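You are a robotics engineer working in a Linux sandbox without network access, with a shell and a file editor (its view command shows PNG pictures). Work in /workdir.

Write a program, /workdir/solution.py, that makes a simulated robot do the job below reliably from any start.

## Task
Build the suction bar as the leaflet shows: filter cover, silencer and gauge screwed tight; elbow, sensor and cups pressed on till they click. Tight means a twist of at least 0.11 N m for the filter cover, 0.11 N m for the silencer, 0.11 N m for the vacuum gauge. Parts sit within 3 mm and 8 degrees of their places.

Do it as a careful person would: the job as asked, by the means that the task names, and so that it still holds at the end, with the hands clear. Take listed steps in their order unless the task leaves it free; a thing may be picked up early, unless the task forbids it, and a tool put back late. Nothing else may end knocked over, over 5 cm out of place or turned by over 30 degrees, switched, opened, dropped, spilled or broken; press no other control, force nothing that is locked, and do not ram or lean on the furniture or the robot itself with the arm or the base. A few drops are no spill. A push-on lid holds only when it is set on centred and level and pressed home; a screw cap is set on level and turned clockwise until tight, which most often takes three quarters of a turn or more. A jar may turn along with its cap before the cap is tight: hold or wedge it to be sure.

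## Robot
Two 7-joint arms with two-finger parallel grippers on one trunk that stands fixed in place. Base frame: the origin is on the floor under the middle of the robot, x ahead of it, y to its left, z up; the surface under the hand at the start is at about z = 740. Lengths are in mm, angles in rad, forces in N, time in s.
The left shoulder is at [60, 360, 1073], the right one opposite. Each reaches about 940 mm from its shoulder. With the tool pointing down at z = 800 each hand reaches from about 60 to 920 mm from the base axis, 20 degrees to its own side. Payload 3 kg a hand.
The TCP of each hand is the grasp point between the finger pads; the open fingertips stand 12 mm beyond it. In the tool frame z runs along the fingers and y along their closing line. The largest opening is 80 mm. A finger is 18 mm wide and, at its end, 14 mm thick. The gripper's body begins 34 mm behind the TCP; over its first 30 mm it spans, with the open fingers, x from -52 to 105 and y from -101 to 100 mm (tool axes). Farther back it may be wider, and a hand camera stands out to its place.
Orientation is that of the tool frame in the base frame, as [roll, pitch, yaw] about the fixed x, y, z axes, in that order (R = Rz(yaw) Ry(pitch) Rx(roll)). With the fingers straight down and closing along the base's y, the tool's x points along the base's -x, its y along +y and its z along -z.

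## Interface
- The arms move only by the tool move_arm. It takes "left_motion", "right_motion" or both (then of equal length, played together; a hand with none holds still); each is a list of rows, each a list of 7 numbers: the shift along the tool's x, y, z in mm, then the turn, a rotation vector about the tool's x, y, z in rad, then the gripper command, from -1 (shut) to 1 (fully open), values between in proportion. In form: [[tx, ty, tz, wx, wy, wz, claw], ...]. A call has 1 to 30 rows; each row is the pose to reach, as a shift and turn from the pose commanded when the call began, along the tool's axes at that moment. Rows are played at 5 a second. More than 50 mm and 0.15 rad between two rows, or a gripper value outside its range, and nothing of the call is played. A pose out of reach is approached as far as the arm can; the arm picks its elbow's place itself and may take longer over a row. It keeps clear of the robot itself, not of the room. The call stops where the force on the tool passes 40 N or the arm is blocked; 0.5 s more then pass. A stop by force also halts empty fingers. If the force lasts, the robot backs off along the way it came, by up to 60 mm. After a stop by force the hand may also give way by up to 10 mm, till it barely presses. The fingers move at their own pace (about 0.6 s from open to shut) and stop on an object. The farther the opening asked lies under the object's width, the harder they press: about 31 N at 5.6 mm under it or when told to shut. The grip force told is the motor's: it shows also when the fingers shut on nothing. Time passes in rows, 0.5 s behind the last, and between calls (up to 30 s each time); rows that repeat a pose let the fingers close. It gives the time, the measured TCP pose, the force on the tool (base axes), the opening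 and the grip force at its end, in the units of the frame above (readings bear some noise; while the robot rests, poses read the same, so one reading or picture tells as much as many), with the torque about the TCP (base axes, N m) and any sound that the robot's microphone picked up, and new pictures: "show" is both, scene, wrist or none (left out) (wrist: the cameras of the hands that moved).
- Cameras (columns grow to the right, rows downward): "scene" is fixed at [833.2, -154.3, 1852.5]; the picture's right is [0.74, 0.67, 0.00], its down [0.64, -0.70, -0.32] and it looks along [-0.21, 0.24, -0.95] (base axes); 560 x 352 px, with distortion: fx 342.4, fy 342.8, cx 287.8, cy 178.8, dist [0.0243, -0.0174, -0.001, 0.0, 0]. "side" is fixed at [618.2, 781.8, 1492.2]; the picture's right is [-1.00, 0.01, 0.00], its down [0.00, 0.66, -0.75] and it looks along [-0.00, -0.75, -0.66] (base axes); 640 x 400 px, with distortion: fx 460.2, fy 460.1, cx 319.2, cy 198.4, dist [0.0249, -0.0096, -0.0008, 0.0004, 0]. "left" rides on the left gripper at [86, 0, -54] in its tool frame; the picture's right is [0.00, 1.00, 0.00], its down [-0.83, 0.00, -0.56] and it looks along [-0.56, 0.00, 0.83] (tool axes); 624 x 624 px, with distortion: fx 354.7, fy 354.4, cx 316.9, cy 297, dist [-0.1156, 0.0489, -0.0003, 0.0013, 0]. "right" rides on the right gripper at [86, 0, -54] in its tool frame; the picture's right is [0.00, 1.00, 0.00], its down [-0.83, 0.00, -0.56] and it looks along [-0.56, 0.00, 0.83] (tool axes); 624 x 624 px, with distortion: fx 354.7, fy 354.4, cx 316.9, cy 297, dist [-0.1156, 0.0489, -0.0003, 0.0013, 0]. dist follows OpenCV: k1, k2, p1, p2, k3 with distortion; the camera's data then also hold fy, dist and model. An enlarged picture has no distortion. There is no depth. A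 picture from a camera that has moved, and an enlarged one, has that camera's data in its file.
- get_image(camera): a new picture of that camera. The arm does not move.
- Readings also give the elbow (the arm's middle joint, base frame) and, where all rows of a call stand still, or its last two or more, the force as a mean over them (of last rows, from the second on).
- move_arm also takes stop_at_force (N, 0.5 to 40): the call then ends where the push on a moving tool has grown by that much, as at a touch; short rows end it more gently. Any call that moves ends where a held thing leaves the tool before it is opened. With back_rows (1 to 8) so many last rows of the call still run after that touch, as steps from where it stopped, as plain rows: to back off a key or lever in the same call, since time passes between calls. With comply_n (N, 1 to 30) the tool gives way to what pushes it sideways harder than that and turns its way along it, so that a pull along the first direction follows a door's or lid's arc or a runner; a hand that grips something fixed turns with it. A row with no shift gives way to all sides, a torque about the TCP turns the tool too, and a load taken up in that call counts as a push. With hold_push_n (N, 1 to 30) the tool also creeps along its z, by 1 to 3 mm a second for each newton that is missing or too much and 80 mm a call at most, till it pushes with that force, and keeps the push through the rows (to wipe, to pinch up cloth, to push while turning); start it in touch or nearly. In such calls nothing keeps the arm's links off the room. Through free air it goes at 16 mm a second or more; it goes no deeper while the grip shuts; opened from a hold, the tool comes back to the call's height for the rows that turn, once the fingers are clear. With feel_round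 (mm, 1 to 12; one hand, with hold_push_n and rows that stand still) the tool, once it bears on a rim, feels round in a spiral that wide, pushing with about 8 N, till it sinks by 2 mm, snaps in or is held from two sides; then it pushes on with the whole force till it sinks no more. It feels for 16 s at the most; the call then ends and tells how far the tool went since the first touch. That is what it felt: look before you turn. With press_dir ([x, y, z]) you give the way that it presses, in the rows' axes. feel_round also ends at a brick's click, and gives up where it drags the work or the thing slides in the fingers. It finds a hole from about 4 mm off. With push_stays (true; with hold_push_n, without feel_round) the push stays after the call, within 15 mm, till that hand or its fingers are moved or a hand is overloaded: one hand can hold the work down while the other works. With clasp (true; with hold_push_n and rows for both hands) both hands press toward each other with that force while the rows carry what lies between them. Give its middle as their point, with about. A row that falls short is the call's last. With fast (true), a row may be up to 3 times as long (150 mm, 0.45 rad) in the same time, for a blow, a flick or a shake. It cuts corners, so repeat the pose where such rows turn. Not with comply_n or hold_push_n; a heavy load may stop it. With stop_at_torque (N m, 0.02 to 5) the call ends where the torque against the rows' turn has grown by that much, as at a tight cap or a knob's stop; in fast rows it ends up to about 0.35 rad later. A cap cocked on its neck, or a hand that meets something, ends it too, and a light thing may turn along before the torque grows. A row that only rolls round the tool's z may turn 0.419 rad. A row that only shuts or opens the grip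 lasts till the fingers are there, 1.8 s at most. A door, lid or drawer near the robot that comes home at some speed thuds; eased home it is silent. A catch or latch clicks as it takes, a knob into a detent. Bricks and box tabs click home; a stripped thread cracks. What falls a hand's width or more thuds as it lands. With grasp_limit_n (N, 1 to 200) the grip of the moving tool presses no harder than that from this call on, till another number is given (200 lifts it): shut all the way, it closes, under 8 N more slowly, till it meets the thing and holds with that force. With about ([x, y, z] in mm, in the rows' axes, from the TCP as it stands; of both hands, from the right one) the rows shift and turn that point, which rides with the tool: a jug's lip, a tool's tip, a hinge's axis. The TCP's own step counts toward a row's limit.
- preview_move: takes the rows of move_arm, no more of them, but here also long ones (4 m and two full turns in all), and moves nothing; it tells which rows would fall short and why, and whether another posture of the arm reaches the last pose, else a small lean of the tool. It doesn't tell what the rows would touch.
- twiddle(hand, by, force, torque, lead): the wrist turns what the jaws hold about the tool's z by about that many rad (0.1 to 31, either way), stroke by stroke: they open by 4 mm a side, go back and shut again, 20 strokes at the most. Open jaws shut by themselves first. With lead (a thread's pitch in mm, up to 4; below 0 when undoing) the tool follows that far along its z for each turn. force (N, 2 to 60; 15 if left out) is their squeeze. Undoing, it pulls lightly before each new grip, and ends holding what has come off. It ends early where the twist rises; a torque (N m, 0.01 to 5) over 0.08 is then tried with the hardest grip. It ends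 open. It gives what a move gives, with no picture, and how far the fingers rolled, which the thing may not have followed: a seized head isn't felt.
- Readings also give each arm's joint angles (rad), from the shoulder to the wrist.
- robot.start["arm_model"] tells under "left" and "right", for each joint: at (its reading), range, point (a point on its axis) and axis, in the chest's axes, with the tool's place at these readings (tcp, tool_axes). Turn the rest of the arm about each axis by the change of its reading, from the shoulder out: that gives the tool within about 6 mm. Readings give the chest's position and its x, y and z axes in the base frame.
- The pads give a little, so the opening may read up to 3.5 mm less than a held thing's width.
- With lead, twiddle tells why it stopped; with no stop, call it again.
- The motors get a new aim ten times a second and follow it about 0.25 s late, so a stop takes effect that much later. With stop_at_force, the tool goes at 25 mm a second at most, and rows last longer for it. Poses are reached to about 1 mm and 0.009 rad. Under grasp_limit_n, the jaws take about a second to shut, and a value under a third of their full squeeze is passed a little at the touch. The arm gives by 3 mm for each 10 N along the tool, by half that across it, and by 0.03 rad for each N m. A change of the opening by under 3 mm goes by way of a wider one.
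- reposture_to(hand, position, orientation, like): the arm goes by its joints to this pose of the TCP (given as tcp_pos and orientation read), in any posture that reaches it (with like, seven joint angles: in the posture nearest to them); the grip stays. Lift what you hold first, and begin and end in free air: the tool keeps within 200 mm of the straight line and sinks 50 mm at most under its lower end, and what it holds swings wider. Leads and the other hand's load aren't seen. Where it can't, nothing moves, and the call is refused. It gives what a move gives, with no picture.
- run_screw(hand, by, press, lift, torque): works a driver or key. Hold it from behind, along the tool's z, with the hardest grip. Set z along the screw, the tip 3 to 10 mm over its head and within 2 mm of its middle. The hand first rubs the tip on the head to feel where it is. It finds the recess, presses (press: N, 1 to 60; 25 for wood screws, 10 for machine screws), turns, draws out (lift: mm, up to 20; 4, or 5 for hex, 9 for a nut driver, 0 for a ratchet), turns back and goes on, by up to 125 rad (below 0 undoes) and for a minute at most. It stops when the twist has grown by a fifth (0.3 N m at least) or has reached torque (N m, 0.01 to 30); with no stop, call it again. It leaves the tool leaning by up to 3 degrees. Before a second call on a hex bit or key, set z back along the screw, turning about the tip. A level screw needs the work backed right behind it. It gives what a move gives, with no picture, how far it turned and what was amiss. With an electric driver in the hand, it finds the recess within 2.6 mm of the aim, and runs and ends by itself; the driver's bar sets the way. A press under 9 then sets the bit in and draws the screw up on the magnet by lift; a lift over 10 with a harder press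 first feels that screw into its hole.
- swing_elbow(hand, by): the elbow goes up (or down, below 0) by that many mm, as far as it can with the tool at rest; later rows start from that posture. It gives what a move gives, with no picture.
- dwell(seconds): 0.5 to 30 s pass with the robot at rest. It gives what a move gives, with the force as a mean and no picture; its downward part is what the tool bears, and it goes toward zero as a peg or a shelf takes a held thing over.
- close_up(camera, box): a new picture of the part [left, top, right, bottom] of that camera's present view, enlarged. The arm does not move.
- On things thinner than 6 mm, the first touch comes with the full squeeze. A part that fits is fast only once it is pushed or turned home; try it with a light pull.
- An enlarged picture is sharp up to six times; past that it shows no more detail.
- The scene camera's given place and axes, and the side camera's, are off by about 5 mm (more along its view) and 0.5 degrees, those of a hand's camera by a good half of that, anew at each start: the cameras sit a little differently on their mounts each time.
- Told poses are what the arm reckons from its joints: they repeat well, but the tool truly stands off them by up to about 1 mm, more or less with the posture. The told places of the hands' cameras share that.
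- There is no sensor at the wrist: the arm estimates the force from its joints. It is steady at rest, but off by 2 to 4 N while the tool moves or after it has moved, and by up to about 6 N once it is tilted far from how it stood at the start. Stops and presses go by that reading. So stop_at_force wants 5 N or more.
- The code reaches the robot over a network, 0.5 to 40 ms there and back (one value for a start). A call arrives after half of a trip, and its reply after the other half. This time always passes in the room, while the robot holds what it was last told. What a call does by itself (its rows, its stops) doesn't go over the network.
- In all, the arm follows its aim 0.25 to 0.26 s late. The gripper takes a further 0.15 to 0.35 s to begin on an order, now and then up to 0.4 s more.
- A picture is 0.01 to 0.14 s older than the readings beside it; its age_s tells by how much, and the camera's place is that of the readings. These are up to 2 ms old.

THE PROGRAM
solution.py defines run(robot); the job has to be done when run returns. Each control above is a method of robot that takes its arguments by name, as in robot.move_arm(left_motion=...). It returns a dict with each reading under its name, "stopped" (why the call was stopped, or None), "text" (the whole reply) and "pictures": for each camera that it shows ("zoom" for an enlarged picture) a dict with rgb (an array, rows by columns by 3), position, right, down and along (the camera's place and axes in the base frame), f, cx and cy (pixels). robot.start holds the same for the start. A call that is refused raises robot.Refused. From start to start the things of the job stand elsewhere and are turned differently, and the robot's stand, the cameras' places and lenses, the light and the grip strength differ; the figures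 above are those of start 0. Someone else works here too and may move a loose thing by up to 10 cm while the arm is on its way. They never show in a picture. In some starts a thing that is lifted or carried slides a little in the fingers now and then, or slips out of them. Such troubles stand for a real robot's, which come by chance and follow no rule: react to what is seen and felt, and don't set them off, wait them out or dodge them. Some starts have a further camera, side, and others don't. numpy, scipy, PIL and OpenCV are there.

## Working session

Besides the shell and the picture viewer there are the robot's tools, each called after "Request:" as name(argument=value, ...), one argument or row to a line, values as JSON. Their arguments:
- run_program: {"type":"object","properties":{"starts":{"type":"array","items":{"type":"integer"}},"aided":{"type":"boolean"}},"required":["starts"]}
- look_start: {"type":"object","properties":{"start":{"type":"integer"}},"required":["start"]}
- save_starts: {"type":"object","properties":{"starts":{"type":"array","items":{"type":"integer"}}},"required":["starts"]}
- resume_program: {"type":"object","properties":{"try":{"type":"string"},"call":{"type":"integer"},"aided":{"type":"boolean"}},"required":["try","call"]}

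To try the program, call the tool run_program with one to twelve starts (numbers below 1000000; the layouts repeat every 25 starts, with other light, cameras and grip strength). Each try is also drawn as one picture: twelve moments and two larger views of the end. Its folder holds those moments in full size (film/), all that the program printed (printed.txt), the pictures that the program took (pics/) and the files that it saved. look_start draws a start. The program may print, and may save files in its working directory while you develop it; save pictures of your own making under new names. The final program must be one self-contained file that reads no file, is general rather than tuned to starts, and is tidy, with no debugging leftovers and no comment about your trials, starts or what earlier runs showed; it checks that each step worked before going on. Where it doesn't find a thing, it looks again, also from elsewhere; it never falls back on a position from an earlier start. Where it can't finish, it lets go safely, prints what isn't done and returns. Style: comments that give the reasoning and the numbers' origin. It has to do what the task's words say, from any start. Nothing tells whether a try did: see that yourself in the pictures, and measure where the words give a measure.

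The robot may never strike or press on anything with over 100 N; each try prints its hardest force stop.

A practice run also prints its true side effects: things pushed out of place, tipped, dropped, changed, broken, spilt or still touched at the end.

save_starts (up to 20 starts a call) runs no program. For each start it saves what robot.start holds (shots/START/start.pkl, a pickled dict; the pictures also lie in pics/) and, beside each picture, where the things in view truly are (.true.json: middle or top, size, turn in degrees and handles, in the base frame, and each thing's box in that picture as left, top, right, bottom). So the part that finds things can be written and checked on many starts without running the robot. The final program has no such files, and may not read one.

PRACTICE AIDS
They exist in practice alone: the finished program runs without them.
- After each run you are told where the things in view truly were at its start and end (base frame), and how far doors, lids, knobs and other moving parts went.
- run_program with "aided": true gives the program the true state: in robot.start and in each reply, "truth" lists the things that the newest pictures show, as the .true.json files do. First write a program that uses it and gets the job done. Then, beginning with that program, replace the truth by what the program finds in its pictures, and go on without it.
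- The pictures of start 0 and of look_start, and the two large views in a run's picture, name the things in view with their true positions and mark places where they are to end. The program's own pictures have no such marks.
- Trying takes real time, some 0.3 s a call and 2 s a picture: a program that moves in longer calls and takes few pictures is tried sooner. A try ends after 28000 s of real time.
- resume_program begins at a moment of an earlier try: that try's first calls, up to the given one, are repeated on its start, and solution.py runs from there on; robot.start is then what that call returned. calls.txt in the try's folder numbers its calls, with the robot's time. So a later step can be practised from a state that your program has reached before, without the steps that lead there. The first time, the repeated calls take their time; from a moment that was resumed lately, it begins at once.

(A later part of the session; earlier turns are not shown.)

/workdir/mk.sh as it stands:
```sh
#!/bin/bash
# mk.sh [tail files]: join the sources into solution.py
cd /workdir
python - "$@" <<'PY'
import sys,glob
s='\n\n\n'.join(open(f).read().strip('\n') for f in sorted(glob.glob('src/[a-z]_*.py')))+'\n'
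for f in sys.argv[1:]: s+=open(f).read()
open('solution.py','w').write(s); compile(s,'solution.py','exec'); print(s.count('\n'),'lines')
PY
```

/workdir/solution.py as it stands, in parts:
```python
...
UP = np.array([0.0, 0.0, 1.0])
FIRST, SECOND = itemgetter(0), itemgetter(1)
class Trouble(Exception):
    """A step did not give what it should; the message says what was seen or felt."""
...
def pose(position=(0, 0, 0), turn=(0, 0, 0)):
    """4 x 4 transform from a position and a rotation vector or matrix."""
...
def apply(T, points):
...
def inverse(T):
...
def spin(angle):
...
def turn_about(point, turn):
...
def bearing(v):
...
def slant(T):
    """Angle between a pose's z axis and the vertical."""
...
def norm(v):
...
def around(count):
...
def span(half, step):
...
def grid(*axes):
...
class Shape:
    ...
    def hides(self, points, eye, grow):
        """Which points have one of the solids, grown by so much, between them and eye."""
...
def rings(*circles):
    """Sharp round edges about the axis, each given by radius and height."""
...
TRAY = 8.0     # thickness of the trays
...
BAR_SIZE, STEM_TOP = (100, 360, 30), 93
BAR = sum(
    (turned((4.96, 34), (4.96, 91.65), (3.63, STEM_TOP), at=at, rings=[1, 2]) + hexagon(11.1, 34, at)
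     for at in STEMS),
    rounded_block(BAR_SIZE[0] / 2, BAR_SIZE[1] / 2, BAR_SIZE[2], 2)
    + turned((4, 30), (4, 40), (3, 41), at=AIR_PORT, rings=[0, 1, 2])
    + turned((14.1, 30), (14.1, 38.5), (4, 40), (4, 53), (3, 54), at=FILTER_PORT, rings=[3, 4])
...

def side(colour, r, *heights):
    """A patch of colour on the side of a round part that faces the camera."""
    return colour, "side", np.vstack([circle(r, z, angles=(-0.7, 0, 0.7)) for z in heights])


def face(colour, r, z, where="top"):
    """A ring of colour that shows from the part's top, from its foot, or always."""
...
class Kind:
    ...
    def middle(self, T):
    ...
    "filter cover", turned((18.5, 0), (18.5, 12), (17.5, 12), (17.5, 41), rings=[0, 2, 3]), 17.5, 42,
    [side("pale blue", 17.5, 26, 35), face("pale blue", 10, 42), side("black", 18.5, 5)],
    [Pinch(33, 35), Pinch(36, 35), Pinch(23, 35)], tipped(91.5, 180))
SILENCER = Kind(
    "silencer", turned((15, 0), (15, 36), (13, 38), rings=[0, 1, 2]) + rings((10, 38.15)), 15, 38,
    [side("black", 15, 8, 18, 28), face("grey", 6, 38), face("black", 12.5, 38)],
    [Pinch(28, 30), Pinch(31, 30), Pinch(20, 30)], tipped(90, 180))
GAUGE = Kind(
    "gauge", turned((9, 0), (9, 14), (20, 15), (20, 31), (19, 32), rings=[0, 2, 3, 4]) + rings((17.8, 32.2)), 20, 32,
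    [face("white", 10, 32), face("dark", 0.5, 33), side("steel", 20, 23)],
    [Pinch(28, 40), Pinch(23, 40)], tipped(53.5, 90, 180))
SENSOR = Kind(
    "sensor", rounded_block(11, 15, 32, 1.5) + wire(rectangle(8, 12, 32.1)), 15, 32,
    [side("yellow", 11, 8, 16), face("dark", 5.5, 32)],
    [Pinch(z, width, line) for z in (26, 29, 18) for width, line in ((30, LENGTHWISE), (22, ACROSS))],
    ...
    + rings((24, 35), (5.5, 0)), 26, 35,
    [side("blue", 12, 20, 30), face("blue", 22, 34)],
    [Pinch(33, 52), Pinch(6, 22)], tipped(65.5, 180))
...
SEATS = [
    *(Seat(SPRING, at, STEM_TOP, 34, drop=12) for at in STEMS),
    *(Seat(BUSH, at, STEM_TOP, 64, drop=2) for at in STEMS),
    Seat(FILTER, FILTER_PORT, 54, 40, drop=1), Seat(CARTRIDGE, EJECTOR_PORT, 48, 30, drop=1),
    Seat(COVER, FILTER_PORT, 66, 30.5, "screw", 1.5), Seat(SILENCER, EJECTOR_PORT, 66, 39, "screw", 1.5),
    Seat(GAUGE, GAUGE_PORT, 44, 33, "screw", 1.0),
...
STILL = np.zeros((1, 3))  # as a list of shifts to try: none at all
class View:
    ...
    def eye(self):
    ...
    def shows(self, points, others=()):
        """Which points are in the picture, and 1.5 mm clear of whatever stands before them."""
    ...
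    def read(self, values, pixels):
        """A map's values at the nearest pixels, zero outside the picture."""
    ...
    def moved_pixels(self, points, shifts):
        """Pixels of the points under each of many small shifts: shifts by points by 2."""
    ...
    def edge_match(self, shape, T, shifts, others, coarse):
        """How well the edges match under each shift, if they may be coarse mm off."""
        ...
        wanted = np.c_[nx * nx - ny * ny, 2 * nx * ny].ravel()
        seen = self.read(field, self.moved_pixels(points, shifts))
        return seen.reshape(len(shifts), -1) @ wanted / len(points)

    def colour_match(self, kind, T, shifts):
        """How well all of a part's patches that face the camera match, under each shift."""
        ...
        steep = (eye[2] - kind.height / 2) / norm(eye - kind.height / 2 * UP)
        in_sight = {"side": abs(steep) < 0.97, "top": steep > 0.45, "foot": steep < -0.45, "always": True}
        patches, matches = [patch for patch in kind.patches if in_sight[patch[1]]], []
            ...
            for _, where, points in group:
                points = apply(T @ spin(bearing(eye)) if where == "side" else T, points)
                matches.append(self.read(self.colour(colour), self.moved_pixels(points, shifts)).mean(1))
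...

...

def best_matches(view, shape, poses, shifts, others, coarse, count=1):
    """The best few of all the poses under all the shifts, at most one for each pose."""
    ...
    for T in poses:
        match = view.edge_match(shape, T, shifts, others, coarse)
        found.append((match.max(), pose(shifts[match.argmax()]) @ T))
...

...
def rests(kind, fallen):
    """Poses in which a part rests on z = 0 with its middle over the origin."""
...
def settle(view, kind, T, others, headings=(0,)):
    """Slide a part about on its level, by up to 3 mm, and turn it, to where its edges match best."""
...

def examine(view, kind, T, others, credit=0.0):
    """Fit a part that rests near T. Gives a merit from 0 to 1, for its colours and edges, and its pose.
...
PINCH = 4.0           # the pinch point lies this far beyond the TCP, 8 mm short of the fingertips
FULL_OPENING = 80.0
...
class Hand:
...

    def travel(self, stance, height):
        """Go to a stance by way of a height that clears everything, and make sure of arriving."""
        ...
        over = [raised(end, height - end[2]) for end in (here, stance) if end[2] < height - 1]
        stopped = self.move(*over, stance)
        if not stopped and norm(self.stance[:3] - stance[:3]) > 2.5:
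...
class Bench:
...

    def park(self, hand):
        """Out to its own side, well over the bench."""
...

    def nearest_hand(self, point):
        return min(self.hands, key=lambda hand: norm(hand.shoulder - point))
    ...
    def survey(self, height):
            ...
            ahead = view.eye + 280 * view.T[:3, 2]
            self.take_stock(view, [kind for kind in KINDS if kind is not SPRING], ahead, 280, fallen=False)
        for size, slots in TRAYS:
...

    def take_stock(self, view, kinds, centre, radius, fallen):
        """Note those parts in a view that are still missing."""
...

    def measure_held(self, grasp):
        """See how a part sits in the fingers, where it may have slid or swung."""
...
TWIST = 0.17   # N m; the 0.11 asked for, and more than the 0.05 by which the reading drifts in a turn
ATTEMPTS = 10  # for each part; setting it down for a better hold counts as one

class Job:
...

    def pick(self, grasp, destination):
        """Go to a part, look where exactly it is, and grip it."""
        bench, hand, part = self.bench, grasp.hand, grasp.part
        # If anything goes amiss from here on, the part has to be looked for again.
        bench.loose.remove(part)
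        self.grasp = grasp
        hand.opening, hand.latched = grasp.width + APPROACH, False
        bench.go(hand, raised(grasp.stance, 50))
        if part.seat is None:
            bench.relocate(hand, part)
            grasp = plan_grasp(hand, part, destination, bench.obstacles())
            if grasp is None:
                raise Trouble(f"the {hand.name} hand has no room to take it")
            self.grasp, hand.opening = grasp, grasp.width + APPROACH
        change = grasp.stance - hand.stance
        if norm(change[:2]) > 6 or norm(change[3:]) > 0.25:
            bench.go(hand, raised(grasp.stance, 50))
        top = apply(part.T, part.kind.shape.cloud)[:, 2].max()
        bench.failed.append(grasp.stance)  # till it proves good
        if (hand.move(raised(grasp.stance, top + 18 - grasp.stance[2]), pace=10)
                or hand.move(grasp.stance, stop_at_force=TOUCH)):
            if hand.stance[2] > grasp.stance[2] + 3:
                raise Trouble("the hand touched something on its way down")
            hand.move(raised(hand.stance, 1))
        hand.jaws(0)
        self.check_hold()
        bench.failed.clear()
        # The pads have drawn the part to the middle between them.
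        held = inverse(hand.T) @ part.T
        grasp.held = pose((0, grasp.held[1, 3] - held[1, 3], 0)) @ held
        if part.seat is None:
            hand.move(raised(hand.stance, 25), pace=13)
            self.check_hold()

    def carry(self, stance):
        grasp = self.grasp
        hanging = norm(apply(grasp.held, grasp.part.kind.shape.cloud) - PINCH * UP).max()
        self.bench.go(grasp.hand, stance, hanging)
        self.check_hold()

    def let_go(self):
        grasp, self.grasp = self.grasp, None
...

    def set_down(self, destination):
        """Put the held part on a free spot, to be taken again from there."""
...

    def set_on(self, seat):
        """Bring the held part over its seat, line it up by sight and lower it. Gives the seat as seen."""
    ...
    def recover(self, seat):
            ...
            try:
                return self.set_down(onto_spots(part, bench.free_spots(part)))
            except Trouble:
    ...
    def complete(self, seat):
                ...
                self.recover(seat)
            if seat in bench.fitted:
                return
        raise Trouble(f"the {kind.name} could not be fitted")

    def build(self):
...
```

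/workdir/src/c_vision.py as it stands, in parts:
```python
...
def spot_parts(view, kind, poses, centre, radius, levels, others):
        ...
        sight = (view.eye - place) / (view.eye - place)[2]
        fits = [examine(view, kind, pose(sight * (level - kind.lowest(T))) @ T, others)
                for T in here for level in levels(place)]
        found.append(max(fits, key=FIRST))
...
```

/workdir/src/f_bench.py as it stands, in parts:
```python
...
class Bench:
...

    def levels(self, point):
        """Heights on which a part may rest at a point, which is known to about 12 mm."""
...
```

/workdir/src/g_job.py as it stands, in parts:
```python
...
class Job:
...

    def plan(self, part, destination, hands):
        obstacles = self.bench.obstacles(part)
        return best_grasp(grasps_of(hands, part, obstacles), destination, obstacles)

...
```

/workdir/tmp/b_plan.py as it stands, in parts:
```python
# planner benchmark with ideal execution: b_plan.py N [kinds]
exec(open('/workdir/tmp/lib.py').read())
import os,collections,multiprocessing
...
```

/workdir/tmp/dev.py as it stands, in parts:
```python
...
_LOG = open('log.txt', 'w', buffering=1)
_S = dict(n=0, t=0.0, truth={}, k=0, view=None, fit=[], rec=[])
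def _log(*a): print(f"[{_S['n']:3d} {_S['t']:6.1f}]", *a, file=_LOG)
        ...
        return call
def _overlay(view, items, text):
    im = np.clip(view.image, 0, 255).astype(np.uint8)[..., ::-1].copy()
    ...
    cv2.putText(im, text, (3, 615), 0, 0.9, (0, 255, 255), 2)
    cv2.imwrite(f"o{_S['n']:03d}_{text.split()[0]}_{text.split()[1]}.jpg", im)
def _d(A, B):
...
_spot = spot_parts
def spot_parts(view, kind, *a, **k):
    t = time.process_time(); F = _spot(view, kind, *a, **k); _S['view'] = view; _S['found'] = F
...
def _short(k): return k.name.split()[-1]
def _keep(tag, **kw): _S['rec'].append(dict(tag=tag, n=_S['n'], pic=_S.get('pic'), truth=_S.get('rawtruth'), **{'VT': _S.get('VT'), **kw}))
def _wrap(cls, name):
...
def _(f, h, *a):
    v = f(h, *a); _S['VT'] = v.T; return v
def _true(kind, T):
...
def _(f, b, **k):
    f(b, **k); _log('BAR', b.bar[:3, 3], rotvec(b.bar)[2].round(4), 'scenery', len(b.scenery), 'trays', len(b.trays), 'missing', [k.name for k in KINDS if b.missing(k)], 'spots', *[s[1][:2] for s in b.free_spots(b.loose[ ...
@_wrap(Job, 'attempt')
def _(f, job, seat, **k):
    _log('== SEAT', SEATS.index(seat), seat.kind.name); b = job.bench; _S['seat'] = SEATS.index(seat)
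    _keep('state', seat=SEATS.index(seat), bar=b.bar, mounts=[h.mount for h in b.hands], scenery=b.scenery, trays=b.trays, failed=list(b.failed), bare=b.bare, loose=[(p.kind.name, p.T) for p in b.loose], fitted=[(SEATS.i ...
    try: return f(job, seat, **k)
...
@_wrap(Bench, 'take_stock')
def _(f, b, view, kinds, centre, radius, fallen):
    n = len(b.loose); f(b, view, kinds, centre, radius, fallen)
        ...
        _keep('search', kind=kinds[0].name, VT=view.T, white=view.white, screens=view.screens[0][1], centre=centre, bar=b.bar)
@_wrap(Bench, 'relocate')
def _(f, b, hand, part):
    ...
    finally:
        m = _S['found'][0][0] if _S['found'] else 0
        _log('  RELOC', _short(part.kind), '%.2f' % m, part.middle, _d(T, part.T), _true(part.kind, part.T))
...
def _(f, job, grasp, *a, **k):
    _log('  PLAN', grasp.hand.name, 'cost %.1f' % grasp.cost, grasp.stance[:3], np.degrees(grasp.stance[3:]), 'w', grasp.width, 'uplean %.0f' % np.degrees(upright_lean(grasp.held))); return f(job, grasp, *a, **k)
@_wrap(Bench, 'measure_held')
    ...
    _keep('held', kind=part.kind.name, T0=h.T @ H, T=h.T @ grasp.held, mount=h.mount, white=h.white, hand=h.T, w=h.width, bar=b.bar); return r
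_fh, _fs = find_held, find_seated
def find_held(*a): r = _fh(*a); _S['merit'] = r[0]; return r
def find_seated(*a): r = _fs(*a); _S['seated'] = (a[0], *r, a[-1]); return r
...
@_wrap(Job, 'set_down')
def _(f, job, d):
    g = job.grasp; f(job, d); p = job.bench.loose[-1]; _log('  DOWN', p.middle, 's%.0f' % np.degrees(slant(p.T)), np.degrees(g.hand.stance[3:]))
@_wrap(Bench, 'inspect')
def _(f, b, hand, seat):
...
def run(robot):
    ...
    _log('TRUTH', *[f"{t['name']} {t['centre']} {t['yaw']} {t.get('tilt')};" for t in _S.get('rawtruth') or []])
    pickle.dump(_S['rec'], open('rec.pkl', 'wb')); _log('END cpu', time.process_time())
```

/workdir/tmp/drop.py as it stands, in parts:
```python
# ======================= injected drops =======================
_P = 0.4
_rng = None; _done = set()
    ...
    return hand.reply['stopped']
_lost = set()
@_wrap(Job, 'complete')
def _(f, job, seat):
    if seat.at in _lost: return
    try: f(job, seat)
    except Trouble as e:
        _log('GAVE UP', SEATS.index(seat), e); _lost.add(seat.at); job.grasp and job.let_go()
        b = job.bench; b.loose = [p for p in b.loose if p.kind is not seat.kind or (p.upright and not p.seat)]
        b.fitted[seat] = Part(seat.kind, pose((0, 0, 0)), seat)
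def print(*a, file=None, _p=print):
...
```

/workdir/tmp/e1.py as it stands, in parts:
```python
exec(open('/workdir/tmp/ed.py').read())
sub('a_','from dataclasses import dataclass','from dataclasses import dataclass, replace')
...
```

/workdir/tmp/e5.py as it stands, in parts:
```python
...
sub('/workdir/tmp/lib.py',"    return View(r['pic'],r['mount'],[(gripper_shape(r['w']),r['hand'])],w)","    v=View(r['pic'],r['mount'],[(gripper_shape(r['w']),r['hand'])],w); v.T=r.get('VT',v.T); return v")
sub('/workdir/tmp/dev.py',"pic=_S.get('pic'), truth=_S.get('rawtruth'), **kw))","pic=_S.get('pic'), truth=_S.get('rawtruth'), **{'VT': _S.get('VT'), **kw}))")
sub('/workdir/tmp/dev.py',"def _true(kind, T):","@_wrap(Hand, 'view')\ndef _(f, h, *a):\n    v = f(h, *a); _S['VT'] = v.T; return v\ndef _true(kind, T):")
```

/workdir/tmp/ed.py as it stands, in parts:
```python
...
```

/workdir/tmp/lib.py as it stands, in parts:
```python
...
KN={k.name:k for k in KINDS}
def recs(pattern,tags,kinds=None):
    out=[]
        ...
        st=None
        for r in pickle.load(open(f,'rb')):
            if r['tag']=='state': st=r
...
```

```bash
cd /workdir && cat > tmp/e2.py <<'E'
exec(open('/workdir/tmp/ed.py').read())
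import re,glob
# best_matches takes a list of views
for f in glob.glob('/workdir/src/[cf]_*.py'):
    s=open(f).read(); s=s.replace('best_matches(view, ','best_matches([view], '); open(f,'w').write(s)
sub('c_','def best_matches([view], ','def best_matches(views, ')
sub('c_','match = view.edge_match(shape, T, shifts, others, coarse)','match = sum(view.edge_match(shape, T, shifts, others, coarse) for view in views)')
sub('c_','''        seen = self.read(field, self.moved_pixels(points, shifts))
        return seen.reshape(len(shifts), -1) @ wanted / len(points)''','''        batches = np.array_split(shifts, 1 + len(shifts) * len(points) // 500000)  # to spare memory
        return np.concatenate([self.read(field, self.moved_pixels(points, batch)).reshape(len(batch), -1) @ wanted
                               for batch in batches]) / len(points)''')
sub('c_','''        in_sight = {"side": abs(steep) < 0.97, "top": steep > 0.45, "foot": steep < -0.45, "always": True}''',
'''        in_sight = {"side": abs(steep) < 0.97, "neck": -0.9 < steep < 0.55,
                    "top": steep > 0.45, "foot": steep < -0.45, "always": True}''')
sub('c_','''if where == "side" else T''','''if where in ("side", "neck") else T''')
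sub('b_','''def side(colour, r, *heights):
    """A patch of colour on the side of a round part that faces the camera."""
    return colour, "side", ''','''def side(colour, r, *heights, where="side"):
    """A patch of colour on the side of a round part that faces the camera; a neck does not show from above."""
    return colour, where, ''')
sub('b_','''rings((10, 38.15)), 15, 38,
    [side("black", 15, 8, 18, 28), face("grey", 6, 38), face("black", 12.5, 38)],''','''rings((10, 38.15), (11.5, 0)), 15, 38,
    [side("black", 15, 8, 18, 28), face("black", 6, 0, "foot"), face("black", 12.5, 38), face("grey", 6, 38)],''')
sub('b_''','''rings=[0, 2, 3, 4]) + rings((17.8, 32.2)), 20, 32,
    [face("white", 10, 32), face("dark", 0.5, 33), side("steel", 20, 23)],''','''rings=[0, 2, 3, 4])
    + rings((17.8, 32.2), (5.5, 0)), 20, 32,
    [face("white", 10, 32), side("brass", 9, 3, where="neck"), face("brass", 7.3, 0, "foot"), face("dark", 0.5, 33),
     side("steel", 20, 23)],''')
sub('b_','[side("yellow", 11, 8, 16), face("dark", 5.5, 32)]','[side("yellow", 11, 8, 16), face("yellow", 5.5, 0, "foot"), face("dark", 5.5, 32)]')
sub('b_','face("blue", 22, 34)]','face("blue", 22, 34), face("blue", 22, 30, "foot")]')
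sub('b_','side("black", 18.5, 5)],','side("black", 18.5, 5), face("black", 17, 0, "foot")],')
between('c_','def examine(','def find_held(','''def merit_of(view, kind, T, others, quality, credit=0.0):
    """From 0 to 1, how well a fitted part's edges and colours match; its colours are credited with so much at least."""
    edges = max(0, view.edge_match(kind.shape, T, STILL, others, 0.3)[0])
    return max(credit, view.colour_match(kind, T, STILL)[0]) * np.sqrt(quality * edges)


def share_shown(view, kind, T, others):
    return view.shows(apply(T, kind.shape.cloud), others).mean()


def examine(view, kind, T, others, credit=0.0):
    """Fit a part that rests near T. Gives its merit and its pose."""
    def screens():
        return [*others, *[(kind.stand, T)] * bool(kind.stand and slant(T) < 0.1)]

    T = settle(view, kind, T, screens(), span(0.1, 0.1) if kind.period or abs(T[2, 2]) < 0.99 else [0])
    T, quality = fit([view], kind.shape, T, (3, 3, 2, 0.002, 0.002, 0.3), screens(), 0.8, pose(kind.middle(T)))
    return merit_of(view, kind, T, screens(), quality, credit) * min(1, share_shown(view, kind, T, others) / 0.6), T


def recognise(views, kind, T, levels, others):
    """Fit a part that lies near T, in whatever way, to views from several sides. Gives its merit and its pose."""
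    def polished(guess):
        [guess] = best_matches(views, kind.shape, [guess], grid(*[span(7.5, 1.25)] * 3), others, 0.9)
        poses = [guess @ spin(turn) for turn in around(kind.phases)]
        [guess] = best_matches(views, kind.shape, poses, grid(*[span(1.5, 0.5)] * 3), others, 0.4)
        reach = 0.8 if kind.phases > 1 else 3  # a spring's edges lie too close together for more
        guess, _ = fit(views, kind.shape, guess, (5, 5, 5, 0.3, 0.3, 0.3), others, reach, pose(kind.middle(guess)))
        merits, shares = [], [share_shown(view, kind, guess, others) for view in views]
        for view in views:  # each has the part in a slightly different place, by the arm's errors
            own, quality = fit([view], kind.shape, guess, (0.7, 0.7, 0.7, 0.01, 0.01, 0.01), others, 0.8)
            merits.append(merit_of(view, kind, own, others, quality))
        return np.dot(merits, shares) / max(sum(shares), len(views) / 2), guess

    spotted = [spot_parts(view, kind, rests(kind, True), kind.middle(T), 0, levels, others)[:2] for view in views]
    best = max(map(polished, [T, *map(SECOND, itertools.chain(*spotted))]), key=FIRST)
    # It may lie across an edge or lean on something, so it is tipped about till it convinces.
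    for number, turn in enumerate(np.random.default_rng(0).normal(0, 0.2, (40, 3))):
        if number >= 5 and best[0] > 0.7:
            break
        best = max(best, polished(turn_about(kind.middle(best[1]), turn) @ best[1]), key=FIRST)
    return best


''')
# bench
between('f_','    def go(','    def park(','''    def go(self, hand, stance, hanging=12, via=()):
        """Bring a hand to a stance, the other one out of its way; hanging mm stand out below the pinch."""
        for other in self.hands:
            if other is not hand:
                self.park(other)
        hand.travel(stance, self.skyline + hanging + 12, via)

    def by_the_front(self, start, end):
        """Corners of a way that runs in front of the bar, as what falls behind the stems is out of reach."""
        (x, y, _), (_, goal, _) = apply(inverse(self.bar), [start[:3], end[:3]])
        front, side = -BAR_SIZE[0] / 2 - 30, BAR_SIZE[1] / 2 + 30
        corners = [(front, np.clip(y, -side, side), 0)] * int(x > front) + [(front, np.clip(y, goal - 40, goal + 40), 0)]
        return apply(self.bar, corners)[:, :2] if abs(y - goal) > 80 else ()

''')
sub('f_','''    def nearest_hand(''','''    def viewpoints(self, hand, point):
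        """Up to three stances from which the camera sees a point, from sides as different as can be."""
        stances = grid([0], [0], [0], around(16), (-0.15, 0, 0.25, 0.5))
        axes = tool_axes(stances)
        sights, cameras = axes @ (-0.64, 0, 0.77), axes @ (hand.camera[:3, 3] - PINCH * UP)  # just past the fingertips
        eyes = point + sights * np.minimum((self.skyline + 30 + cameras[:, 2] - point[2]) / sights[:, 2], -190)[:, None]
        stances = hand.unwound(np.c_[eyes - cameras, stances[:, 3:]])
        able = ((hand.stretch(stances) < EASY_STRETCH + 5) & (np.abs(hand.roll(stances)) < ROLL_RANGE)
                & (Obstacles(self.scenery, self.table).clearance(stances, FULL_OPENING) > 30))
        probes = point + 6 * np.r_[np.eye(3), -np.eye(3)[:2]]
        hidden = [np.any([np.zeros(5)] + [shape.hides(apply(inverse(T), probes), apply(inverse(T), eye), 0)
                                          for shape, T in self.screens(point)], axis=0).mean() for eye in eyes]
        worth = {three: sum(norm(sights[i] - sights[j]) ** 0.5 - hidden[i] for i, j in zip(three, np.roll(three, 1)))
                 for three in itertools.combinations(np.flatnonzero(able), min(3, able.sum()))}
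        return sorted(stances[list(max(worth, key=worth.get))], key=hand.roll)

    def nearest_hand(''')
between('f_','    def take_stock(','    def measure_held(','''    def known(self, point):
        """Whether a point lies within a part that is accounted for."""
        return any(norm(point - part.middle) < part.kind.extent for part in self.parts)

    def take_stock(self, view, kinds, centre, radius):
        """Note those missing parts that a view shows upright on the trays."""
        for kind in filter(self.missing, kinds):
            for merit, T in spot_parts(view, kind, rests(kind, False), centre, radius,
                                       lambda _: [self.table + TRAY], [(BAR, self.bar)]):
                touching = [norm(kind.middle(T) - part.middle) < kind.radius + part.kind.radius - 4
                            for part in self.parts]
                if merit > FOUND and self.missing(kind) and not any(touching):
                    self.loose.append(Part(kind, T))

    def identify(self, part):
        """Look from several sides at what may be a missing part, and note it if it is one."""
        kind, hand, views = part.kind, self.nearest_hand(part.middle), []
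        for stance in self.viewpoints(hand, part.middle):
            hand.opening = FULL_OPENING
            self.go(hand, stance)
            views.append(hand.look_closely(part.middle, kind.extent + 25))
        if views:
            merit, T = recognise(views, kind, part.T, self.levels, self.screens(part.middle))
            if merit > FOUND and not self.known(kind.middle(T)):
                self.loose.append(Part(kind, T))

    def sweep(self, tiles, turn, lean):
        """Enlarged pictures of the tiles, one by one: (tile, view)."""
        while len(tiles):
            hand = self.nearest_hand(tiles[0])
            self.gaze(hand, tiles[0], 250, turn, lean)
            seen = (norm(tiles - tiles[0]) < 140) & hand.outlook().shows(tiles)
            for tile in tiles[seen]:
                yield tile, hand.look_closely(tile, 105)
            tiles = tiles[1:][~seen[1:]]

    def suspects(self, kind, pictures):
        """What may be a part in the pictures of a sweep: clear matches at once, the best doubtful ones at its end."""
        doubtful = []
        for tile, view in pictures:
            for merit, T in spot_parts(view, kind, rests(kind, True), tile, 75, self.levels, self.things()):
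                if merit > FOUND + 0.1:
                    yield Part(kind, T)
                elif merit > FOUND / 3:
                    doubtful.append((merit, Part(kind, T)))
        yield from map(SECOND, sorted(doubtful, key=FIRST, reverse=True)[:4])

    def search(self, kind, fallen):
        """Look for the missing parts of a kind: along their trail, then all over."""
        tiles = grid(span(260, 130), span(520, 130), [20]) + self.bar[:3, 3]
        tiles = tiles[[norm((tile - self.nearest_hand(tile).shoulder)[:2]) < 960 for tile in tiles]]
        away = KDTree(np.array(self.trail.get(kind) or [self.bar[:3, 3]])[:, :2]).query(tiles[:, :2])[0]
        tiles, away = tiles[away.argsort()], np.sort(away)
        near, far, tried = tiles[away < 190], tiles[away >= 190], []
        # From the front; from straight above, which shows what lies behind the bar; from the side.
        front, above, aside = (0, 0), (2.8, 0.4), (1.4, 0.2)
        for tile, view in () if fallen else self.sweep(near, *front):
            self.take_stock(view, [kind], tile, 75)
            if not self.missing(kind):
                return
        for todo, angles in (near, front), (near, above), (far, front), (near, aside), (far, above):
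            for part in self.suspects(kind, self.sweep(todo, *angles)):
                if not self.known(part.middle) and sum(norm(part.middle - place) < 12 for place in tried) < 2:
                    tried.append(part.middle)
                    self.identify(part)
                if not self.missing(kind):
                    return
        raise Trouble(f"the {kind.name} is nowhere to be seen")

    def relocate(self, hand, part):
        """Measure a loose part again from close by, as someone may have moved it."""
        kind = part.kind
        view, others = hand.look_closely(part.middle, kind.radius + 32), self.screens(part.middle, part)
        if share_shown(view, kind, part.T, others) < 0.45:
            return
        found = [] if part.upset else spot_parts(view, kind, rests(kind, False), part.middle, 0, self.levels, others)
        # Just where it was, its edges are proof enough, however the light falls on it.
        [T] = best_matches([view], kind.shape, [part.T], grid(span(6, 0.7), span(6, 0.7), [0]), others, 0.5)
        merit, T = max([*found, examine(view, kind, T, others, credit=0.75)], key=FIRST)
        if merit < 0.85 * FOUND:
            raise Trouble("it is no longer where it was")
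        part.T = T

''')
sub('f_','ahead, 280, fallen=False)','ahead, 280)')
between('d_','    def travel(','        stopped = self.move(*over','''    def travel(self, stance, height, via=()):
        """Go to a stance by way of a height that clears everything, and of any corners; make sure of arriving."""
        here, stance = self.stance, self.unwound(stance)
        way = np.array([here[:2], *via, stance[:2]])
        done = np.cumsum(norm(np.diff(way, axis=0)))
        corners = [np.r_[corner, height, (here + (stance - here) * so_far / done[-1])[3:]] for corner, so_far in zip(via, done)]
        up, down = ([raised(end, height - end[2])] * int(end[2] < height - 1) for end in (here, stance))
''')
sub('d_','self.move(*over, stance)','self.move(*up, *corners, *down, stance)')
# job
between('g_','    def pick(','    def let_go(','''    def pick(self, grasp, destination):
        """Go to a part, look where exactly it is, and grip it."""
        bench, hand, part = self.bench, grasp.hand, grasp.part
        bench.lose(part)  # in case anything goes amiss from here on
        self.grasp = grasp
        hand.opening, hand.latched = grasp.opening, False
        bench.go(hand, raised(grasp.stance, 50))
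        if part.seat is None:
            bench.relocate(hand, part)
            grasp = self.plan(part, destination, [hand], rough=not grasp.square)
            if grasp is None:
                bench.loose.append(part)
                raise Trouble(f"the {hand.name} hand has no room to take it")
            self.grasp, hand.opening = grasp, grasp.opening
        change = grasp.stance - hand.stance
        if norm(change[:2]) > 6 or norm(change[3:]) > 0.25:
            bench.go(hand, raised(grasp.stance, 50))
        bench.failed.append(grasp.stance)  # till it proves good
        if hand.move(raised(grasp.stance, 45)) or hand.move(grasp.stance, stop_at_force=TOUCH):
            if hand.stance[2] > grasp.stance[2] + 3:
                raise Trouble("the hand touched something on its way down")
            hand.move(raised(hand.stance, 1))
        hand.jaws(0)
        self.check_hold()
        bench.failed.pop()
        # The pads have drawn the part to the middle between them.
        held = inverse(hand.T) @ tool_pose(grasp.stance) @ grasp.held
        grasp.held = pose((0, grasp.held[1, 3] - held[1, 3], 0)) @ held
        if part.seat is None:
            hand.move(raised(hand.stance, 25), pace=13)
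            self.check_hold()

    def carry(self, stance):
        bench, grasp = self.bench, self.grasp
        hanging = norm(apply(grasp.held, grasp.part.kind.shape.cloud) - PINCH * UP).max()
        bench.go(grasp.hand, stance, hanging, bench.by_the_front(grasp.hand.stance, stance))
        self.check_hold()

''')
between('g_','    def set_down(','    def set_on(','''    def set_down(self, *berths):
        """Put the held part on the first of the berths that will do, else on any, to be taken again from there."""
        bench, grasp = self.bench, self.grasp
        hand, obstacles = grasp.hand, bench.obstacles()
        if grasp.square:
            bench.measure_held(grasp)
        stances = (easiest(hand, onto_table(berth)(grasp), grasp.width + PLAY, obstacles, hand.stance)[1]
                   for berth in [*berths, *bench.berths(grasp.part)])
        stance = next((stance for stance in stances if stance is not None), None)
        if stance is None:
            raise Trouble("there is no place to set it down")
        self.carry(raised(stance, 50))  # over anything that may have been put there meanwhile
        if not hand.move(raised(stance, 6), stop_at_force=TOUCH):
            hand.move(raised(stance, -3), pace=2, stop_at_force=0.7 * TOUCH)
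        self.check_hold()
        part = Part(grasp.part.kind, grasp.carried)
        self.let_go()
        if part.upset or not grasp.square:
            bench.trail[part.kind] = [part.middle]
            bench.identify(part)
        else:
            bench.loose.append(part)

''')
sub('g_','''    def plan(self, part, destination, hands):
        obstacles = self.bench.obstacles(part)
        return best_grasp(grasps_of(hands, part, obstacles), ''','''    def plan(self, part, destination, hands, rough=False):
        obstacles = self.bench.obstacles(part)
        return best_grasp(grasps_of(hands, part, obstacles, rough), ''')
sub('g_','self.set_down(onto_spots(part, bench.free_spots(part)))','self.set_down()')
sub('g_','''            if seat in bench.fitted:
                return
''','''            if seat in bench.fitted:
                bench.failed.clear()
                return
''')
sub('g_','ATTEMPTS = 10','ATTEMPTS = 12')
# dev tail
D='/workdir/tmp/dev.py'
sub(D,"def _keep(tag, **kw): _S['rec'].append(dict(tag=tag, n=_S['n'], pic=_S.get('pic'), truth=_S.get('rawtruth'), **{'VT': _S.get('VT'), **kw}))",
"""_REC = open('rec.pkl', 'wb')
def _keep(tag, **kw): pickle.dump(dict(tag=tag, n=_S['n'], truth=_S.get('rawtruth'), **{'VT': _S.get('VT'), 'pic': _S.get('pic'), **kw}), _REC); _REC.flush()""")
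sub(D,"_keep('state', seat","_keep('state', pic=None, seat")
sub(D,"pickle.dump(_S['rec'], open('rec.pkl', 'wb')); _log('END cpu', time.process_time())","import resource; _log('END cpu', time.process_time(), 'MB', resource.getrusage(0).ru_maxrss // 1000)")
sub(D,"'spots', *[s[1][:2] for s in b.free_spots(b.loose[-1])])","'spots', *[s.middle[:2] for s in b.berths(b.loose[-1])[:6]])")
between(D,"def _(f, b, view, kinds, centre, radius, fallen):","@_wrap(Bench, 'relocate')",'''def _(f, b, *a): f(b, *a)
@_wrap(Bench, 'sweep')
def _(f, b, *a):
    for tile, view in f(b, *a):
        if _S['seat'] >= 0: _keep('search', kind=SEATS[_S['seat']].kind.name, VT=view.T, white=view.white, screens=view.screens[0][1], centre=tile, bar=b.bar)
        yield tile, view
_rec = recognise
def recognise(views, kind, T, levels, others):
    t = time.process_time(); m, R = _rec(views, kind, T, levels, others)
    _log('  IDENT', _short(kind), '%.2f' % m, kind.middle(R), 's%.0f' % np.degrees(slant(R)), '%.0fs' % (time.process_time() - t), _true(kind, R))
    ims = [cv2.resize(_overlay(v, [(kind.shape, R, others)], f'ident {_short(kind)} {m:.2f} s{np.degrees(slant(R)):.0f}', False), (400, 400), interpolation=cv2.INTER_AREA) for v in views]
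    cv2.imwrite(f"o{_S['n']:03d}_ident_{_short(kind)}.jpg", np.hstack(ims))
    _keep('ident', pic=None, kind=kind.name, T0=T, T=R, merit=m, views=[dict(pic=v.pic, VT=v.T, white=v.white, screens=v.screens[0][1], tag='search') for v in views]); return m, R
''')
sub(D,"def _overlay(view, items, text):","def _overlay(view, items, text, save=True):")
sub(D,"    cv2.imwrite(f\"o{_S['n']:03d}_{text","    if not save: return im\n    cv2.imwrite(f\"o{_S['n']:03d}_{text")
sub(D,"_S['VT'] = v.T; return v","_S['VT'] = v.T; v.pic = a[0]; return v")
sub(D,"fit=[], rec=[])","fit=[], seat=-1)")
sub(D,"m = _S['found'][0][0] if _S['found'] else 0","m = _S.get('exam', 0)")
sub(D,"_fh, _fs = find_held","_ex = examine\ndef examine(*a, **k): r = _ex(*a, **k); _S['exam'] = r[0]; _S['view'] = a[0]; return r\n_fh, _fs = find_held")
between(D,"def _(f, job, d):","@_wrap(Bench, 'inspect')",'''def _(f, job, *d):
    if d: _log('  BERTH', d[0].middle, 's%.0f y%.0f' % (np.degrees(slant(d[0].T)), np.degrees(bearing(d[0].T[:3, 2]))))
    _S['down'] = True
    try: f(job, *d)
    finally: _S['down'] = False
@_wrap(Job, 'let_go')
def _(f, job):
    g = job.grasp
    if _S.get('down'): _log('  DOWN', g.part.kind.middle(g.carried), 's%.0f' % np.degrees(slant(g.carried)), np.degrees(g.hand.stance[3:]))
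    f(job)
''')
sub(D,"'w', grasp.width,","'w %.0f+%.0f' % (grasp.width, grasp.opening - grasp.width), '' if grasp.square else 'ROUGH',")
P='/workdir/tmp/drop.py'
sub(P,"b = job.bench; b.loose = [p for p in b.loose if p.kind is not seat.kind or (p.upright and not p.seat)]","b = job.bench; b.loose = [p for p in b.loose if p.kind is not seat.kind or not (p.upset or p.seat)]; b.failed.clear()")
sub(P,"Part(seat.kind, pose((0, 0, 0)), seat)","Part(seat.kind, _S.get('lastT', pose((0, 0, 0))), seat)")
sub(P,"    try: f(job, seat)\n","    _S.pop('lastT', 0)\n    try: f(job, seat)\n")
sub(P,"_lost = set()","""@_wrap(Bench, 'lose')
def _(f, b, part):
    if _S['seat'] in _done: _S['lastT'] = part.T
    f(b, part)
_lost = set()""")
sub(P,"    if seat.at in _lost: return\n","    if seat.at in _lost: return\n    _S['seat'] = SEATS.index(seat) or -1\n")
sub(P,"_P = 0.4","_P = 0.7")
sub('/workdir/tmp/lib.py',"for r in pickle.load(open(f,'rb')):","for r in loadall(f):")
sub('/workdir/tmp/lib.py',"def recs(","""def loadall(f):
    f=open(f,'rb')
    while True:
        try: r=pickle.load(f)
        except (EOFError,pickle.UnpicklingError): return
        yield from r if isinstance(r,list) else [r]
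def recs(""")
E
python tmp/e2.py && ./mk.sh tmp/dev.py tmp/drop.py && python -m pyflakes solution.py 2>&1 | grep -v redefinition | head; cat tmp/sum.py
cat > tmp/t_sus.py <<'E'
exec(open('/workdir/tmp/lib.py').read())
cases=[('025_start32','spring',(767,-49,778),76,223),('025_start39','spring',(717,262,748),32,170),('025_start35','cup',(622,-253,762),639,764),('025_start42','cup',(811,-208,765),567,697)]
ims=[];keep=[]
for run,k,p,a,b in cases:
    R=[r for r in recs(run,['search'],[k]) if a<=r['n']<=b]; p=np.array(p,float)
    R=sorted(R,key=lambda r:norm(r['centre'][:2]-p[:2]))[:3]; keep.append((p,R))
pickle.dump(keep,open('/workdir/tmp/sus.pkl','wb'))
E
python tmp/t_sus.py; cat > tmp/t_sus.py <<'E'
exec(open('/workdir/tmp/lib.py').read())
ims=[]
for p,R in pickle.load(open('/workdir/tmp/sus.pkl','rb')):
    kind=KN[R[0]['kind']]; b=rbench(R[0]); V=[rview(r) for r in R]
    gone=min([q for q in b.loose if q.kind is kind],key=lambda q:q.T[0,3]) if R[0]['run']!='025_42' else min([q for q in b.loose if q.kind is kind],key=lambda q:max(examine(v,kind,q.T,[])[0] for v in V)+norm(q.middle-p)/300)
    b.loose.remove(gone); G=[]
    for r,v in zip(R,V):
        t=time.time(); F=spot_parts(v,kind,rests(kind,True),r['centre'],75,b.levels,b.things())
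        print(r['run'],r['n'],'%.0fs'%(time.time()-t),[(round(m,2),int(norm(kind.middle(T)-p))) for m,T in F]); G+=[T for m,T in F if norm(kind.middle(T)-p)<25][:1]
    if G:
        t=time.time(); m,T=recognise(V,kind,G[0],b.levels,b.screens(p)); print('  ->',m,kind.middle(T)-p,np.degrees(slant(T)),time.time()-t)
        ims+=[crop(overlay(v,[(kind.shape,T,b.screens(p))],2),v,p,45,300,2) for v in V]
montage(ims,6,sc=.7)
E
python tmp/t_sus.py
```

```text
2143 lines
python3.13: No module named pyflakes
import sys,glob,re
for d in sorted(glob.glob(f'/workdir/runs/{sys.argv[1]}')):
    L=open(d+'/log.txt').read().splitlines(); out=[]
    for l in L:
        n=l[1:5].strip().split()[0] if l.startswith('[') else ''
        m=re.search(r'RELOC (\w+) ([\d.]+)',l)
        if m and float(m[2])<.55: out.append(f'{n}:R-{m[1]}{m[2]}')
        m=re.search(r'HELD (\w+) .* q ([-\d.]+)',l)
        if m and float(m[2])<.72: out.append(f'{n}:H-{m[1]}{m[2]}')
        m=re.search(r'LBAR q ([\d.]+)',l)
        if m and float(m[1])<.68: out.append(f'{n}:B{m[1]}')
        m=re.search(r'SEATED (\w+) (\w+) q ([-\d.]+)',l)
        if m and (m[2]!='True' or float(m[3])<(.55 if m[1]=='spring' else .66)): out.append(f'{n}:S-{m[1]}{m[2][0]}{m[3]}')
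        m=re.search(r'(RELOC|HELD) (\w+) .*TRUE d \[(.*?)\]',l)
        if m and max(abs(float(v)) for v in m[3].split())>2.5: out.append(f'{n}:ERR-{m[1][0]}-{m[2]}[{" ".join(m[3].split())}]')
        m=re.search(r'HEARD (.*)',l)
        if m and m[1]!='snap': out.append(f'{n}:{m[1].upper()}')
        if 'TROUBLE' in l: out.append(f'{n}:T')
        if 'GAVE UP' in l: out.append(f'{n}:GAVEUP')
        if ' DOWN ' in l: out.append(f'{n}:down')
        if 'feel_round' in l: out.append(f'{n}:feel')
        if 'STOP' in l and not re.search('changed by|torque|twist|feel_round',l): out.append(f"{n}:STOP({l.split('STOP')[1][:30].strip()})")
    print(d.split('/')[-1].replace('start',''),'snaps',sum('HEARD snap' in l for l in L),L[-1][-20:].split('.')[0],' '.join(out))
025_32 84 10s [(np.float64(0.35), 2), (np.float64(0.35), 2), (np.float64(0.18), 90), (np.float64(0.11), 107), (np.float64(0.06), 98), (np.float64(0.05), 107)]
025_32 92 8s [(np.float64(0.37), 2), (np.float64(0.35), 2), (np.float64(0.25), 81), (np.float64(0.19), 96), (np.float64(0.14), 78), (np.float64(0.11), 120)]
025_32 158 7s [(np.float64(0.34), 2), (np.float64(0.34), 1), (np.float64(0.14), 74), (np.float64(0.13), 107), (np.float64(0.1), 108), (np.float64(0.06), 116)]
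  -> 0.3537020533672922 [ 0.07 -0.54 -1.02] 89.38769173012633 19.423845767974854
025_39 59 8s [(np.float64(0.43), 107), (np.float64(0.37), 1), (np.float64(0.36), 99), (np.float64(0.15), 102), (np.float64(0.11), 63), (np.float64(0.06), 47)]
025_39 121 7s [(np.float64(0.34), 2), (np.float64(0.31), 100), (np.float64(0.25), 108), (np.float64(0.14), 39), (np.float64(0.13), 18), (np.float64(0.08), 101)]
025_39 44 5s [(np.float64(0.28), 6), (np.float64(0.19), 13), (np.float64(0.16), 152), (np.float64(0.14), 39), (np.float64(0.13), 99), (np.float64(0.11), 46)]
  -> 0.3610395759819303 [ 0.62 -0.3  -1.49] 77.05629943749267 22.453296661376953
025_35 643 8s [(np.float64(0.24), 13), (np.float64(0.23), 20), (np.float64(0.23), 23), (np.float64(0.17), 124), (np.float64(0.16), 137), (np.float64(0.13), 131)]
025_35 650 9s [(np.float64(0.28), 6), (np.float64(0.2), 17), (np.float64(0.14), 122), (np.float64(0.14), 129), (np.float64(0.08), 104), (np.float64(0.07), 136)]
025_35 708 12s [(np.float64(0.36), 4), (np.float64(0.19), 14), (np.float64(0.18), 128), (np.float64(0.16), 127), (np.float64(0.13), 124), (np.float64(0.05), 135)]
  -> 0.7999671033909953 [-0.61  0.08 -0.24] 79.70970549142766 8.631588697433472
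025_42 571 7s [(np.float64(0.51), 8), (np.float64(0.42), 11), (np.float64(0.22), 18), (np.float64(0.13), 74), (np.float64(0.08), 66), (np.float64(0.06), 46)]
025_42 579 7s [(np.float64(0.59), 1), (np.float64(0.29), 18), (np.float64(0.17), 69), (np.float64(0.13), 63), (np.float64(0.07), 42), (np.float64(0.03), 64)]
025_42 639 10s [(np.float64(0.62), 0), (np.float64(0.15), 60), (np.float64(0.14), 61), (np.float64(0.13), 51), (np.float64(0.05), 31), (np.float64(0.03), 60)]
  -> 0.7600460305498307 [-0.24  0.69 -1.13] 64.95600608126398 11.942094326019287
```

```bash
cd /workdir && cat > tmp/e3.py <<'E'
exec(open('/workdir/tmp/ed.py').read())
sub('c_','def spot_parts(','''def close_to(point, things):
    """Those of the (shape, pose) things that may stand in the way of a look at a point."""
    return [(shape, T) for shape, T in things if norm(T[:2, 3] - point[:2]) < (260 if shape is BAR else 75)]


def spot_parts(''')
sub('c_','kind.lowest(T))) @ T, others)\n','kind.lowest(T))) @ T, close_to(place, others))\n')
between('f_','    def screens(','    def levels(','''    def screens(self, point):
        return close_to(point, self.things())

''')
sub('f_','self.screens(part.middle, part)','self.screens(part.middle)')
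between('f_','                if merit > FOUND + 0.1:','    def search(','''                part = Part(kind, T)
                if merit > FOUND / 3 and not self.known(part.middle):
                    if merit > FOUND + 0.1:
                        yield part
                    else:
                        doubtful.append((merit, part))
        for _ in range(3):
            if doubtful:
                _, best = max(doubtful, key=FIRST)
                doubtful = [(merit, part) for merit, part in doubtful if norm(part.middle - best.middle) > 15]
                yield best

''')
sub('f_','if not self.known(part.middle) and sum(','if sum(')
sub('/workdir/tmp/sum.py',"        if 'TROUBLE' in l:","        m=re.search(r'IDENT (\\w+) ([\\d.]+)',l)\n        if m: out.append(f'{n}:I-{m[1][:4]}{m[2]}')\n        if 'TROUBLE' in l and 'purpose' not in l:")
sub('/workdir/tmp/sum.py',"L[-1][-20:].split('.')[0]","re.sub(r'\\.\\d+','',L[-1])[-32:]")
E
python tmp/e3.py && ./mk.sh tmp/dev.py tmp/drop.py; rm -f runs/01*/rec.pkl runs/02[0-2]*/rec.pkl
```

```text
2152 lines
```

Request:
run_program(
  starts=[44,45],
  aided=true,
)

```text
start 44: the program ran to its end; ended at 67 s after 24 calls; force stops 0; side effects: none; picture: runs/026_start44/film.png
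truly, at the start (base frame, mm): coil spring middle [743.0, 344.0, 763.0], turned -82.0 degrees; brass bush middle [750.0, 293.0, 757.0], turned -82.0 degrees; coil spring middle [789.0, 350.0, 763.0], turned -82.0 degrees; brass bush middle [796.0, 299.0, 757.0], turned -82.0 degrees; coil spring middle [834.0, 357.0, 763.0], turned -82.0 degrees; brass bush middle [841.0, 305.0, 757.0], turned -82.0 degrees; coil spring middle [880.0, 363.0, 763.0], turned -82.0 degrees; brass bush middle [887.0, 312.0, 757.0], turned -82.0 degrees; white filter middle [649.0, 198.0, 761.0], turned -96.0 degrees; ejector cartridge middle [636.0, 78.0, 766.0], turned -96.0 degrees; suction cup middle [742.0, -238.0, 765.0], turned -126.0 degrees; suction cup middle [815.0, -290.0, 765.0], turned -126.0 degrees; suction cup middle [697.0, -301.0, 765.0], turned -126.0 degrees; suction cup middle [770.0, -354.0, 765.0], turned -126.0 degrees; air elbow middle [657.0, 263.0, 763.0], turned -96.0 degrees; filter cover middle [643.0, 138.0, 769.0], turned -96.0 degrees
truly, at the end (base frame, mm): coil spring middle [743.0, 344.0, 763.0], turned -82.0 degrees; brass bush middle [750.0, 293.0, 757.0], turned -82.0 degrees; coil spring middle [789.0, 350.0, 763.0], turned -82.0 degrees; brass bush middle [796.0, 299.0, 757.0], turned -82.0 degrees; coil spring middle [834.0, 357.0, 763.0], turned -82.0 degrees; brass bush middle [841.0, 305.0, 757.0], turned -82.0 degrees; coil spring middle [880.0, 363.0, 763.0], turned -82.0 degrees; brass bush middle [887.0, 312.0, 757.0], turned -82.0 degrees; white filter middle [649.0, 198.0, 761.0], turned -96.0 degrees; ejector cartridge middle [636.0, 78.0, 766.0], turned -96.0 degrees; suction cup middle [742.0, -238.0, 765.0], turned -126.0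 degrees; suction cup middle [815.0, -290.0, 765.0], turned -126.0 degrees; suction cup middle [697.0, -301.0, 765.0], turned -126.0 degrees; suction cup middle [770.0, -354.0, 765.0], turned -126.0 degrees; air elbow middle [657.0, 263.0, 763.0], turned -96.0 degrees; filter cover middle [643.0, 138.0, 769.0], turned -96.0 degrees
^^
  File "solution.py", line 1694, in pick
    bench.relocate(hand, part)
    ~~~~~~~~~~~~~~^^^^^^^^^^^^
  File "solution.py", line 2022, in <lambda>
    setattr(cls, name, lambda self, *a, **k: g(f, self, *a, **k))
                                             ~^^^^^^^^^^^^^^^^^^
  File "solution.py", line 2067, in _
    _overlay(_S['view'], [(part.kind.shape, part.T, b.screens(part.T[:3, 3], part))], f'reloc {_short(part.kind)} {m:.2f}')
                                                    ~~~~~~~~~^^^^^^^^^^^^^^^^^^^^^
TypeError: Bench.screens() takes 2 positional arguments but 3 were given

start 45: the program ran to its end; ended at 67 s after 29 calls; force stops 0; side effects: none; picture: runs/026_start45/film.png
truly, at the start (base frame, mm): coil spring middle [682.0, 329.0, 763.0], turned -62.0 degrees; brass bush middle [706.0, 283.0, 757.0], turned -62.0 degrees; coil spring middle [722.0, 350.0, 763.0], turned -62.0 degrees; brass bush middle [747.0, 305.0, 757.0], turned -62.0 degrees; coil spring middle [763.0, 372.0, 763.0], turned -62.0 degrees; brass bush middle [787.0, 326.0, 757.0], turned -62.0 degrees; coil spring middle [804.0, 394.0, 763.0], turned -62.0 degrees; brass bush middle [828.0, 348.0, 757.0], turned -62.0 degrees; white filter middle [638.0, 131.0, 761.0], turned -87.0 degrees; ejector cartridge middle [645.0, 11.0, 766.0], turned -87.0 degrees; suction cup middle [798.0, -216.0, 765.0], turned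 -113.0 degrees; suction cup middle [881.0, -251.0, 765.0], turned -113.0 degrees; suction cup middle [768.0, -288.0, 765.0], turned -113.0 degrees; suction cup middle [850.0, -323.0, 765.0], turned -113.0 degrees; air elbow middle [635.0, 197.0, 763.0], turned -87.0 degrees; filter cover middle [642.0, 71.0, 769.0], turned -87.0 degrees
truly, at the end (base frame, mm): coil spring middle [682.0, 329.0, 763.0], turned -62.0 degrees; brass bush middle [706.0, 283.0, 757.0], turned -62.0 degrees; coil spring middle [722.0, 350.0, 763.0], turned -62.0 degrees; brass bush middle [747.0, 305.0, 757.0], turned -62.0 degrees; coil spring middle [763.0, 372.0, 763.0], turned -62.0 degrees; brass bush middle [787.0, 326.0, 757.0], turned -62.0 degrees; coil spring middle [804.0, 394.0, 763.0], turned -62.0 degrees; brass bush middle [828.0, 348.0, 757.0], turned -62.0 degrees; white filter middle [638.0, 131.0, 761.0], turned -87.0 degrees; ejector cartridge middle [645.0, 11.0, 766.0], turned -87.0 degrees; suction cup middle [798.0, -216.0, 765.0], turned -113.0 degrees; suction cup middle [881.0, -251.0, 765.0], turned -113.0 degrees; suction cup middle [768.0, -288.0, 765.0], turned -113.0 degrees; suction cup middle [850.0, -323.0, 765.0], turned -113.0 degrees; air elbow middle [635.0, 197.0, 763.0], turned -87.0 degrees; filter cover middle [642.0, 71.0, 769.0], turned -87.0 degrees
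^^
  File "solution.py", line 1694, in pick
    bench.relocate(hand, part)
    ~~~~~~~~~~~~~~^^^^^^^^^^^^
  File "solution.py", line 2022, in <lambda>
    setattr(cls, name, lambda self, *a, **k: g(f, self, *a, **k))
                                             ~^^^^^^^^^^^^^^^^^^
  File "solution.py", line 2067, in _
    _overlay(_S['view'], [(part.kind.shape, part.T, b.screens(part.T[:3, 3], part))], f'reloc {_short(part.kind)} {m:.2f}')
                                                    ~~~~~~~~~^^^^^^^^^^^^^^^^^^^^^
TypeError: Bench.screens() takes 2 positional arguments but 3 were given
```

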